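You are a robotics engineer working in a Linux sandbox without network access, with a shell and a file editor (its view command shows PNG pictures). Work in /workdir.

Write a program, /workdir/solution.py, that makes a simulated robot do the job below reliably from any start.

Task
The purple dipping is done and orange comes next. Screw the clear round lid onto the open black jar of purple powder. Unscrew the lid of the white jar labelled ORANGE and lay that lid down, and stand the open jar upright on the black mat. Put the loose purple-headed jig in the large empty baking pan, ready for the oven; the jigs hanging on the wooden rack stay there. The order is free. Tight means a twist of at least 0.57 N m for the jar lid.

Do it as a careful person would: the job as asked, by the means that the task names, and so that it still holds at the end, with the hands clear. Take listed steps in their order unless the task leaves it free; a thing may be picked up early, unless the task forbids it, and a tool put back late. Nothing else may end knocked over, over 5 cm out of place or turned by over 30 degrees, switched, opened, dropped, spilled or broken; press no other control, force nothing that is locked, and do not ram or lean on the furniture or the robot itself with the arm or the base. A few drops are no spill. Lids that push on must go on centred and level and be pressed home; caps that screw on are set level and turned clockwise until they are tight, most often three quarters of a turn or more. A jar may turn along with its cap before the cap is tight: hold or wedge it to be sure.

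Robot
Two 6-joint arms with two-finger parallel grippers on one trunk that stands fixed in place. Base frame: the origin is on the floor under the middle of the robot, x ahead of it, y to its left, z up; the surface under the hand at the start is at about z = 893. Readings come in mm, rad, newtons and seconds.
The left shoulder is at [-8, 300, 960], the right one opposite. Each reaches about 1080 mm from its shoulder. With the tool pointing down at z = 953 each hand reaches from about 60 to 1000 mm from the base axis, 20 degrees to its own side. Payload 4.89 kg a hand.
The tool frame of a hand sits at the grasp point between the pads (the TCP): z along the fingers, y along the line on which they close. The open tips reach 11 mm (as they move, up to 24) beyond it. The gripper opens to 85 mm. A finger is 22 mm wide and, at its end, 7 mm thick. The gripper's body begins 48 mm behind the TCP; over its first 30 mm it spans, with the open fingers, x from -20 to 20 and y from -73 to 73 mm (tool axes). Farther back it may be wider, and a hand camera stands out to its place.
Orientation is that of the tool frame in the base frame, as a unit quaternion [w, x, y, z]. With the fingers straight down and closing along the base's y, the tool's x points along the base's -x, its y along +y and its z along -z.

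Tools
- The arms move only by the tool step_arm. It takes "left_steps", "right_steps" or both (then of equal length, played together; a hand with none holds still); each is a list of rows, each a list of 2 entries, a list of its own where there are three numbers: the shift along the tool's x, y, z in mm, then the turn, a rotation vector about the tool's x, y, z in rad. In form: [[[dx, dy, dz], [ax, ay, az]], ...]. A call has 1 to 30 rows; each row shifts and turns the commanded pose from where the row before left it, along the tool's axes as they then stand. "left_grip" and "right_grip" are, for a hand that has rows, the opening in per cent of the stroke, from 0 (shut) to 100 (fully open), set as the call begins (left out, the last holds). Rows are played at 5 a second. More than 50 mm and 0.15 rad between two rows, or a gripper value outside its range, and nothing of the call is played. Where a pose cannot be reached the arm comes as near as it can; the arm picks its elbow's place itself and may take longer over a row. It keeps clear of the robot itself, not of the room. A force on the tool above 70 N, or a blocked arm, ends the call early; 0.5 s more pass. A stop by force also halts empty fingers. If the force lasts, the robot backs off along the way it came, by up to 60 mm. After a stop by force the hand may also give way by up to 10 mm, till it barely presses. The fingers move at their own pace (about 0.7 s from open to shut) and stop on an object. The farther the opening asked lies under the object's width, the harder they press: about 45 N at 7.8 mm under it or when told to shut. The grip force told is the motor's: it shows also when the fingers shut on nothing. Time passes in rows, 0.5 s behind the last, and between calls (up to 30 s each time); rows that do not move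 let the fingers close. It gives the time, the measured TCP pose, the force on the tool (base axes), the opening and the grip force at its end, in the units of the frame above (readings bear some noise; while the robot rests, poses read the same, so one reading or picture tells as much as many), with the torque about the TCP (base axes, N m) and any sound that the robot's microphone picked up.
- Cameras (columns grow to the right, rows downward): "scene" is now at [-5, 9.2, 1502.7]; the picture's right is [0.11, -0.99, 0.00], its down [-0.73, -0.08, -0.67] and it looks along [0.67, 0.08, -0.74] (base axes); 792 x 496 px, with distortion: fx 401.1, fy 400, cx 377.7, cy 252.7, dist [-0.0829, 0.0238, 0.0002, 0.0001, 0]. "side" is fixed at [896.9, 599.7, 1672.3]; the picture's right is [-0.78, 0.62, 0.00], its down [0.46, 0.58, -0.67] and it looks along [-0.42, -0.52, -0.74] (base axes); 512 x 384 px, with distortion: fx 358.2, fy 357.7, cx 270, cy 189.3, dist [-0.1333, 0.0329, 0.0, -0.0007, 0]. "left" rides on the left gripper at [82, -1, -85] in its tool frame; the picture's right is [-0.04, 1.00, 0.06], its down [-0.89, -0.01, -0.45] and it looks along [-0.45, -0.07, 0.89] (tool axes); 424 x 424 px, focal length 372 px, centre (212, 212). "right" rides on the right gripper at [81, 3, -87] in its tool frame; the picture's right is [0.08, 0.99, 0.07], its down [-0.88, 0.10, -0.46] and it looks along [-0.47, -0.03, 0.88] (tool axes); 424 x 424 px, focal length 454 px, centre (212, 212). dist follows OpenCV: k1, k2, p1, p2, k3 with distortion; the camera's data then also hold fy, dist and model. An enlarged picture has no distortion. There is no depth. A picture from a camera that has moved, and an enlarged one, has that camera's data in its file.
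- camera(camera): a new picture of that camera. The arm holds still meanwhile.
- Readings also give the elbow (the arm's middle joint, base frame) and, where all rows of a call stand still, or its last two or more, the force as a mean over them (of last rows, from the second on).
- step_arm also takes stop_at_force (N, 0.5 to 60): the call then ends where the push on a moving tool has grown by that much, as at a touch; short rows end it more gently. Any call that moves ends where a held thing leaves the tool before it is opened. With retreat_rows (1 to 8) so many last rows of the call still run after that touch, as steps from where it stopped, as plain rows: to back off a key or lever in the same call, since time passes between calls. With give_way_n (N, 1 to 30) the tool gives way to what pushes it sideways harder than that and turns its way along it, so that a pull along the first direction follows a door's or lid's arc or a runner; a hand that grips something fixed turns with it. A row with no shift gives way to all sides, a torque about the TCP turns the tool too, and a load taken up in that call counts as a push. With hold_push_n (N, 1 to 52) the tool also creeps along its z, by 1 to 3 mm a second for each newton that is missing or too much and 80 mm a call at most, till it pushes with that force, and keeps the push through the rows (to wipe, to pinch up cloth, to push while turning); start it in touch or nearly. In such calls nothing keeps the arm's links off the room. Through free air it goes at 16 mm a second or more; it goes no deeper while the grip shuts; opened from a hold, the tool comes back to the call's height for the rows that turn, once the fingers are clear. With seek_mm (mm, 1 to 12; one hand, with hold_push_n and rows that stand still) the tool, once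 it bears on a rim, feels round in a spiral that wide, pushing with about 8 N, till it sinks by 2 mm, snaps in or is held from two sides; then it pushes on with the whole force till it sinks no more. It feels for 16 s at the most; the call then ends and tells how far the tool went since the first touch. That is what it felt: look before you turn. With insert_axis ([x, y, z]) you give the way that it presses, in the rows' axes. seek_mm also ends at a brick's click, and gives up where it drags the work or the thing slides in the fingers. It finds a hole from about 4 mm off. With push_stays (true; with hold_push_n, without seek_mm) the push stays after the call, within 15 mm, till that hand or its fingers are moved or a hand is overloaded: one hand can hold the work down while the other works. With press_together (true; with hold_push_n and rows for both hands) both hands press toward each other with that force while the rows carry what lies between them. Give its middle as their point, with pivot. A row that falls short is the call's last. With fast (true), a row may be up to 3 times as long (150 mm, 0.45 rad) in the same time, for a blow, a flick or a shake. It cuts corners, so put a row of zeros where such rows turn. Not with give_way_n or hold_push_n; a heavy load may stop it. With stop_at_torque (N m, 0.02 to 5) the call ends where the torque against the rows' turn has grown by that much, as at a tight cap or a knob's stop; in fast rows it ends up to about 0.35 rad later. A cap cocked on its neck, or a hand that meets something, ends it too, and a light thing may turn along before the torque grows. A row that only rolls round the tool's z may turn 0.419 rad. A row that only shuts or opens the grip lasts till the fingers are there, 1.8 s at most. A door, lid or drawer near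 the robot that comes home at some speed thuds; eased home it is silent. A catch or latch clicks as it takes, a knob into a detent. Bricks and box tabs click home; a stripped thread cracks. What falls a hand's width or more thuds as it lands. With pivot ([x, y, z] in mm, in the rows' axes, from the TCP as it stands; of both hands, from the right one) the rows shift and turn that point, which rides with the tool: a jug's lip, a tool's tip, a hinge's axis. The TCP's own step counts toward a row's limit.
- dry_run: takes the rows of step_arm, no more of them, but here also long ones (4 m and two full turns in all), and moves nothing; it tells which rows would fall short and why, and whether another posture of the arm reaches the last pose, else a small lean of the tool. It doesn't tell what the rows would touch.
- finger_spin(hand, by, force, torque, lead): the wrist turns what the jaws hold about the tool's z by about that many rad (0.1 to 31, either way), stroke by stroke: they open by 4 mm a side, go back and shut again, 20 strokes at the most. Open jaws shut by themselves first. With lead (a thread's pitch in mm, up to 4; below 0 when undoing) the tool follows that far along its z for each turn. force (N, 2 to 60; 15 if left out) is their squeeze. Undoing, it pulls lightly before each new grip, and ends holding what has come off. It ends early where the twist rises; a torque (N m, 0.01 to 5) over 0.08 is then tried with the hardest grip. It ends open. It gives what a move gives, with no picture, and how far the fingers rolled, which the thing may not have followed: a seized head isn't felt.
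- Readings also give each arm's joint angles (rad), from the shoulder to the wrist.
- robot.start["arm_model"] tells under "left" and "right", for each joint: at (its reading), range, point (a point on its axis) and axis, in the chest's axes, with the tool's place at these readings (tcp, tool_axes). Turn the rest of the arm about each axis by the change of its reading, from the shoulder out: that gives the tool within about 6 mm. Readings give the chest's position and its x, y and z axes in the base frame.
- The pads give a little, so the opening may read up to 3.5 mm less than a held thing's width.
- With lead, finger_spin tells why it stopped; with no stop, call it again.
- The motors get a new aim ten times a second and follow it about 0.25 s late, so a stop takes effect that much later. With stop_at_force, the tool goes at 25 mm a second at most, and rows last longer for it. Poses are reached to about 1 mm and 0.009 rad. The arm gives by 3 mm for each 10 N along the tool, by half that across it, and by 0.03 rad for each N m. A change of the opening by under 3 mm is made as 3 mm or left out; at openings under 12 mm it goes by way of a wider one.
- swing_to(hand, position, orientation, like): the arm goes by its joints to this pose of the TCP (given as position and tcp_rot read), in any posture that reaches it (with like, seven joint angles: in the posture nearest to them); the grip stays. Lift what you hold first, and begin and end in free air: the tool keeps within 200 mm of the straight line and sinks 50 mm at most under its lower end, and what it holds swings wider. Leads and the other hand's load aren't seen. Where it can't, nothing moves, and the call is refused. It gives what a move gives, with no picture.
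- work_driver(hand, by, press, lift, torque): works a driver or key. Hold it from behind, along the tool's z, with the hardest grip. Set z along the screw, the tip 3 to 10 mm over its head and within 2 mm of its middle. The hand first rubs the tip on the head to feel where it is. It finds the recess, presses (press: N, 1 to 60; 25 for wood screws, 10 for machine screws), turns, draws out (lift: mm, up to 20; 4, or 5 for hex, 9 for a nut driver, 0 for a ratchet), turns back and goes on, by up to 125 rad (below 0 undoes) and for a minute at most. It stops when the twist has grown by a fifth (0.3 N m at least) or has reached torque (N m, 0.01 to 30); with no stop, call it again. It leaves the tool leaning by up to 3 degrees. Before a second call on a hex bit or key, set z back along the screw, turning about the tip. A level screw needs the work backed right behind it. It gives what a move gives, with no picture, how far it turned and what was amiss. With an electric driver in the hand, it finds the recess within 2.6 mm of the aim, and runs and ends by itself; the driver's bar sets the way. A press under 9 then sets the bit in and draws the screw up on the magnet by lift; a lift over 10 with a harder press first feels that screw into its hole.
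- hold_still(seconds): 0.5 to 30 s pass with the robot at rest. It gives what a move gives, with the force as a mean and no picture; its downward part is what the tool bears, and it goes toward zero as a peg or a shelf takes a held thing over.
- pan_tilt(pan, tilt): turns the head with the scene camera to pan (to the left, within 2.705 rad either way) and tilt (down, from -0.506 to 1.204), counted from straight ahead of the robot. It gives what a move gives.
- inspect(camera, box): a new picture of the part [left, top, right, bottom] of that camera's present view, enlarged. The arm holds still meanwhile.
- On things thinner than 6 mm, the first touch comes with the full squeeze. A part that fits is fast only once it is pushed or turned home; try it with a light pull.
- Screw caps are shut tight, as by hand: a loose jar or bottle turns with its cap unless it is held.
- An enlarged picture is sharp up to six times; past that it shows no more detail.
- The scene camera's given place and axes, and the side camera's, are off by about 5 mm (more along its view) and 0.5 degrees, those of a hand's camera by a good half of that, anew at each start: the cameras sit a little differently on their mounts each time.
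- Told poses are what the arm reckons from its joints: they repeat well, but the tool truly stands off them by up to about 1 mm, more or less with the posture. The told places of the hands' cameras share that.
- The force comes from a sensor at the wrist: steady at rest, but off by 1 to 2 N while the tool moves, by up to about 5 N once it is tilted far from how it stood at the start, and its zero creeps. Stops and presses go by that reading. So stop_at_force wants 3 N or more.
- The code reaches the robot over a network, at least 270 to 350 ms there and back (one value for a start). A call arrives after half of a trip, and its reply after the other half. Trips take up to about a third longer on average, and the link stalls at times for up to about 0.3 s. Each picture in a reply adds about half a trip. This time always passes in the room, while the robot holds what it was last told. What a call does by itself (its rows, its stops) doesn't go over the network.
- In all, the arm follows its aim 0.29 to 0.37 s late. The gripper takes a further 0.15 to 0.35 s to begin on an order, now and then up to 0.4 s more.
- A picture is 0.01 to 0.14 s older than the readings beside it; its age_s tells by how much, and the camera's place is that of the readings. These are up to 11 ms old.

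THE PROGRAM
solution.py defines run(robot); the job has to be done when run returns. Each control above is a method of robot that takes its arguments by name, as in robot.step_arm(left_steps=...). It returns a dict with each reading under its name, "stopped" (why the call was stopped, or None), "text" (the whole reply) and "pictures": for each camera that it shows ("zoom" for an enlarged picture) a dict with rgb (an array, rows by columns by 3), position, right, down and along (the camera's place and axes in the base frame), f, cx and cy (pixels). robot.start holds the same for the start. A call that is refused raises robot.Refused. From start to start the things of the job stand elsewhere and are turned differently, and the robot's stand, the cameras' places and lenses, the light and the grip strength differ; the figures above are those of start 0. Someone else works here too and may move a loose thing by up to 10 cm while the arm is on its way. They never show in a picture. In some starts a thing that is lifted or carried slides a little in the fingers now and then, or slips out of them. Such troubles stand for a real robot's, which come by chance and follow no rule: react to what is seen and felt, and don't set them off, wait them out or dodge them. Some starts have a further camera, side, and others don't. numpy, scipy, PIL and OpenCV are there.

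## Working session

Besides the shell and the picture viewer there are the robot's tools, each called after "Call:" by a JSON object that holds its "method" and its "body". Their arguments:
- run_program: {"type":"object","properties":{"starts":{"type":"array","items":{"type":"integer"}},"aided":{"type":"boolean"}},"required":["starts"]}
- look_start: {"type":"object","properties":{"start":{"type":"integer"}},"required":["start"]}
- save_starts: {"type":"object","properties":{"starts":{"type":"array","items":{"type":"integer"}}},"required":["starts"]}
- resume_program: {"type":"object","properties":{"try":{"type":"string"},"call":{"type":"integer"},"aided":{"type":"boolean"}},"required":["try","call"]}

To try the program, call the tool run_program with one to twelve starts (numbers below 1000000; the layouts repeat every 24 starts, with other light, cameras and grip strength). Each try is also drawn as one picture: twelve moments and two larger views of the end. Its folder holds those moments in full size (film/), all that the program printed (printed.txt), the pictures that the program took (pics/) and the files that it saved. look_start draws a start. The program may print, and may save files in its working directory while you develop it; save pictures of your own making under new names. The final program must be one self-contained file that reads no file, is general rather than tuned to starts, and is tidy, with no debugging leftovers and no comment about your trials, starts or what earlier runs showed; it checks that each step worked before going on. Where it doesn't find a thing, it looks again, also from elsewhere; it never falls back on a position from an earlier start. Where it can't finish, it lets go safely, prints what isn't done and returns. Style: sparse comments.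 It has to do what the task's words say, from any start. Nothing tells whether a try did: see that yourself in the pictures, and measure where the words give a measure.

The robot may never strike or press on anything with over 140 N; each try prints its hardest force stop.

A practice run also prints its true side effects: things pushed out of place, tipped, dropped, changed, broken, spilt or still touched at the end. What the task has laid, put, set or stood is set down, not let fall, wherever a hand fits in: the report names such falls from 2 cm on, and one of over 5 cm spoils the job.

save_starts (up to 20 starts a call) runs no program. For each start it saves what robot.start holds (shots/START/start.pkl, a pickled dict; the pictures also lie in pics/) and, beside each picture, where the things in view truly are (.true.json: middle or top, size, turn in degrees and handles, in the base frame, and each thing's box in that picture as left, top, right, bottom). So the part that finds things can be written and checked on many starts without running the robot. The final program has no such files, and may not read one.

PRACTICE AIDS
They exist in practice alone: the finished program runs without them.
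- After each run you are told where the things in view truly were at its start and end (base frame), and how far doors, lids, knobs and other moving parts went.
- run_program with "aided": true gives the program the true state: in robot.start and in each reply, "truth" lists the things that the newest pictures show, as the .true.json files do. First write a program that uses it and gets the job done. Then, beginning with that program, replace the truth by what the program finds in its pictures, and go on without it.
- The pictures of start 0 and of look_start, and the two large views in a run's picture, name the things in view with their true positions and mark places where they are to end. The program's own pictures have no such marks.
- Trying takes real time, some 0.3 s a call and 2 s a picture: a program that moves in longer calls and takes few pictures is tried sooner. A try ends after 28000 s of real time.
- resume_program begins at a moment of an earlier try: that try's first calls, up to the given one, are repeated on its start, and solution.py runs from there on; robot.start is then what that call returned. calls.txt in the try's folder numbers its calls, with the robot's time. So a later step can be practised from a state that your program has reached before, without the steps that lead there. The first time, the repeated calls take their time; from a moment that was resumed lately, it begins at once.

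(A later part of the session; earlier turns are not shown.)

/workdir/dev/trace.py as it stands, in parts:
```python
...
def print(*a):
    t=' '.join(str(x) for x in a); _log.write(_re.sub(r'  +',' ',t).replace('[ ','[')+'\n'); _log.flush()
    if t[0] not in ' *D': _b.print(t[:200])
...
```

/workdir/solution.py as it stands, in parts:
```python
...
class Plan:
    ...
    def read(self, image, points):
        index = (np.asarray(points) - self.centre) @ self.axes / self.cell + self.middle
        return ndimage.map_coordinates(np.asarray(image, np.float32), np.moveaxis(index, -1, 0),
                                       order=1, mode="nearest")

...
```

View /tmp/ends.png

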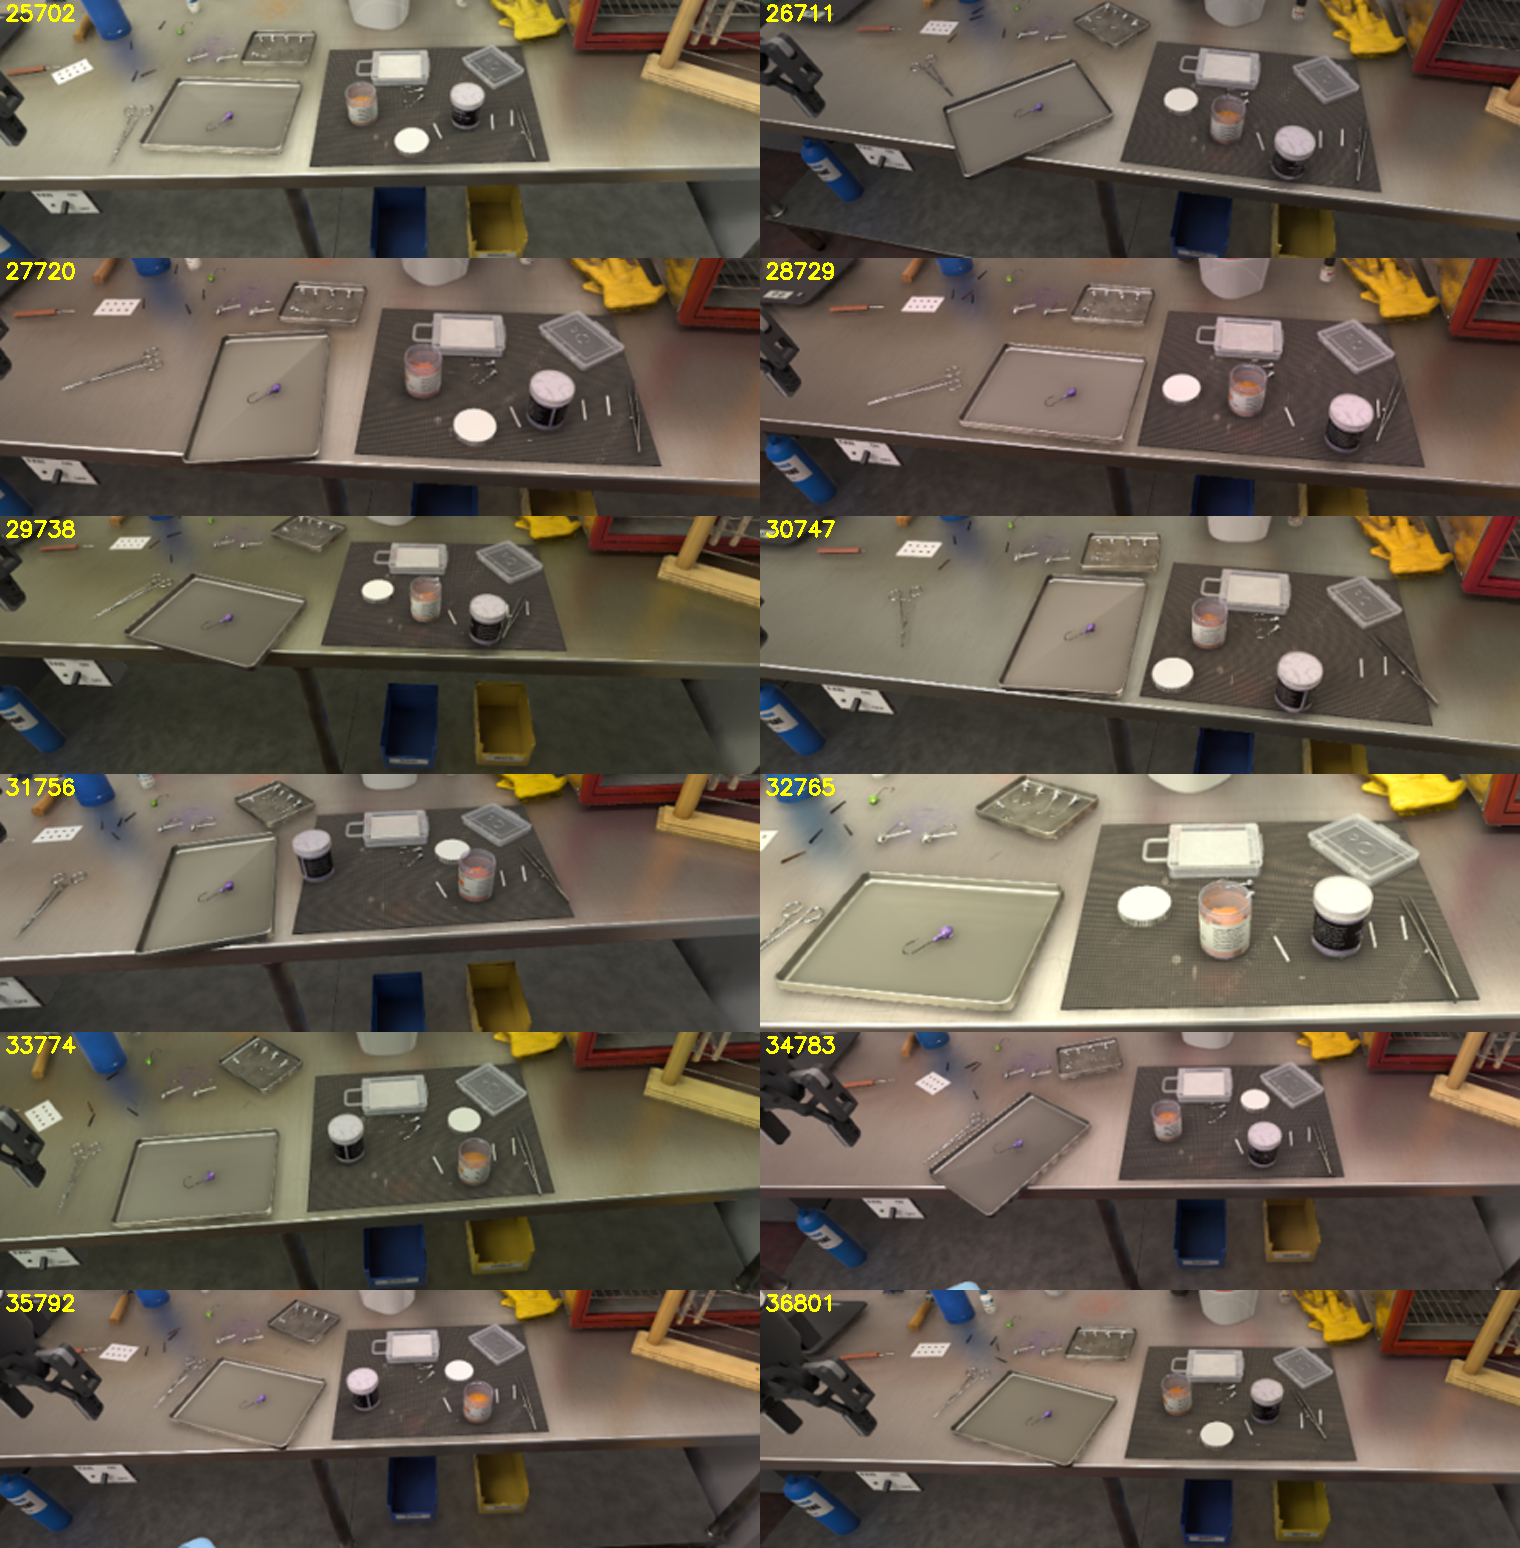

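View /tmp/m.png

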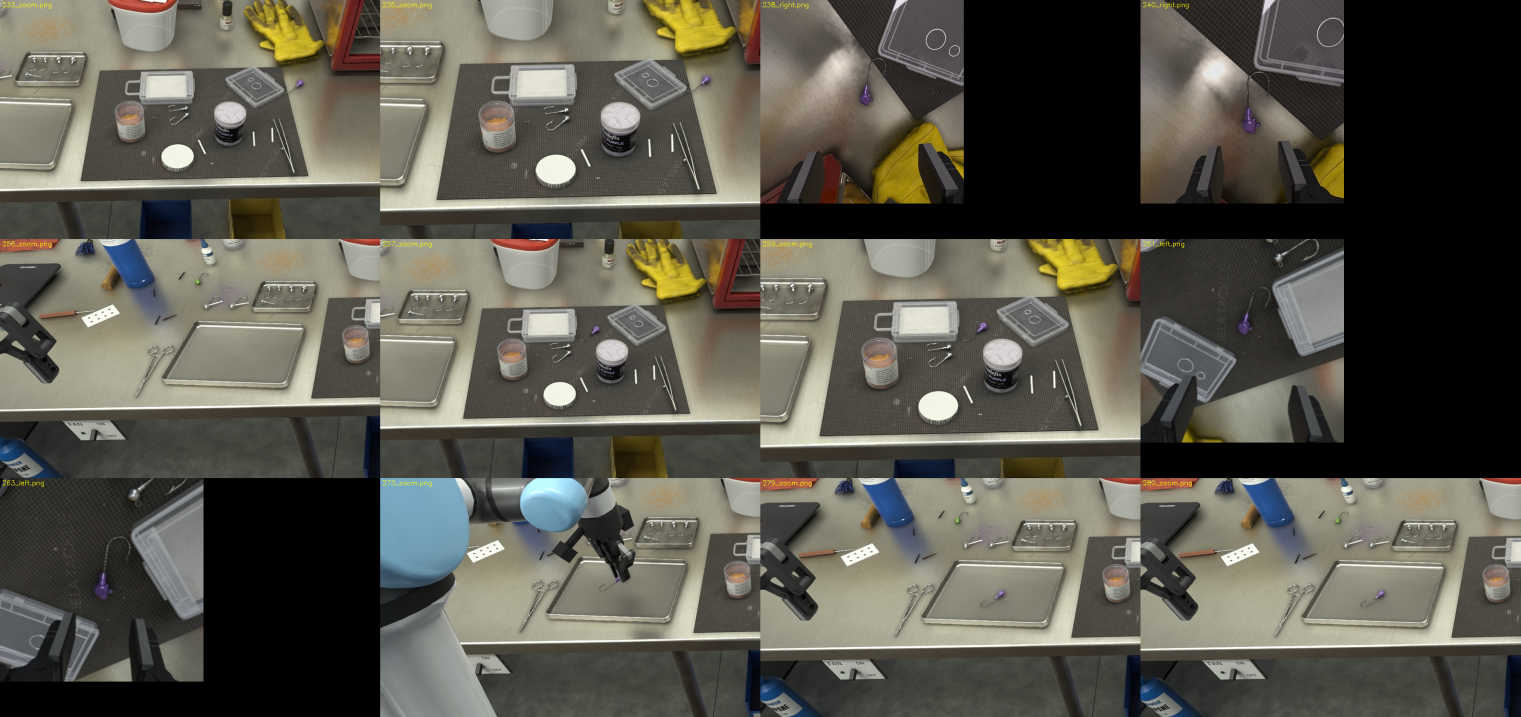

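```bash
cd /workdir && md5sum solution.py dev/solution_046.py && python3 -c "import ast;ast.parse(open('solution.py').read());print('parses')" && wc -l solution.py && grep -nE "open\(|truth|imwrite|imread|pickle|np\.load|np\.save" solution.py; grep -nE "^(import|from) " solution.py
```

```text
d970880420055f44666125e2c640e322  solution.py
d970880420055f44666125e2c640e322  dev/solution_046.py
parses
1188 solution.py
5:from dataclasses import dataclass, replace
6:from itertools import islice
8:import cv2
9:import numpy as np
10:from scipy import ndimage, optimize
11:from scipy.sparse.csgraph import dijkstra
12:from scipy.spatial.transform import Rotation
```

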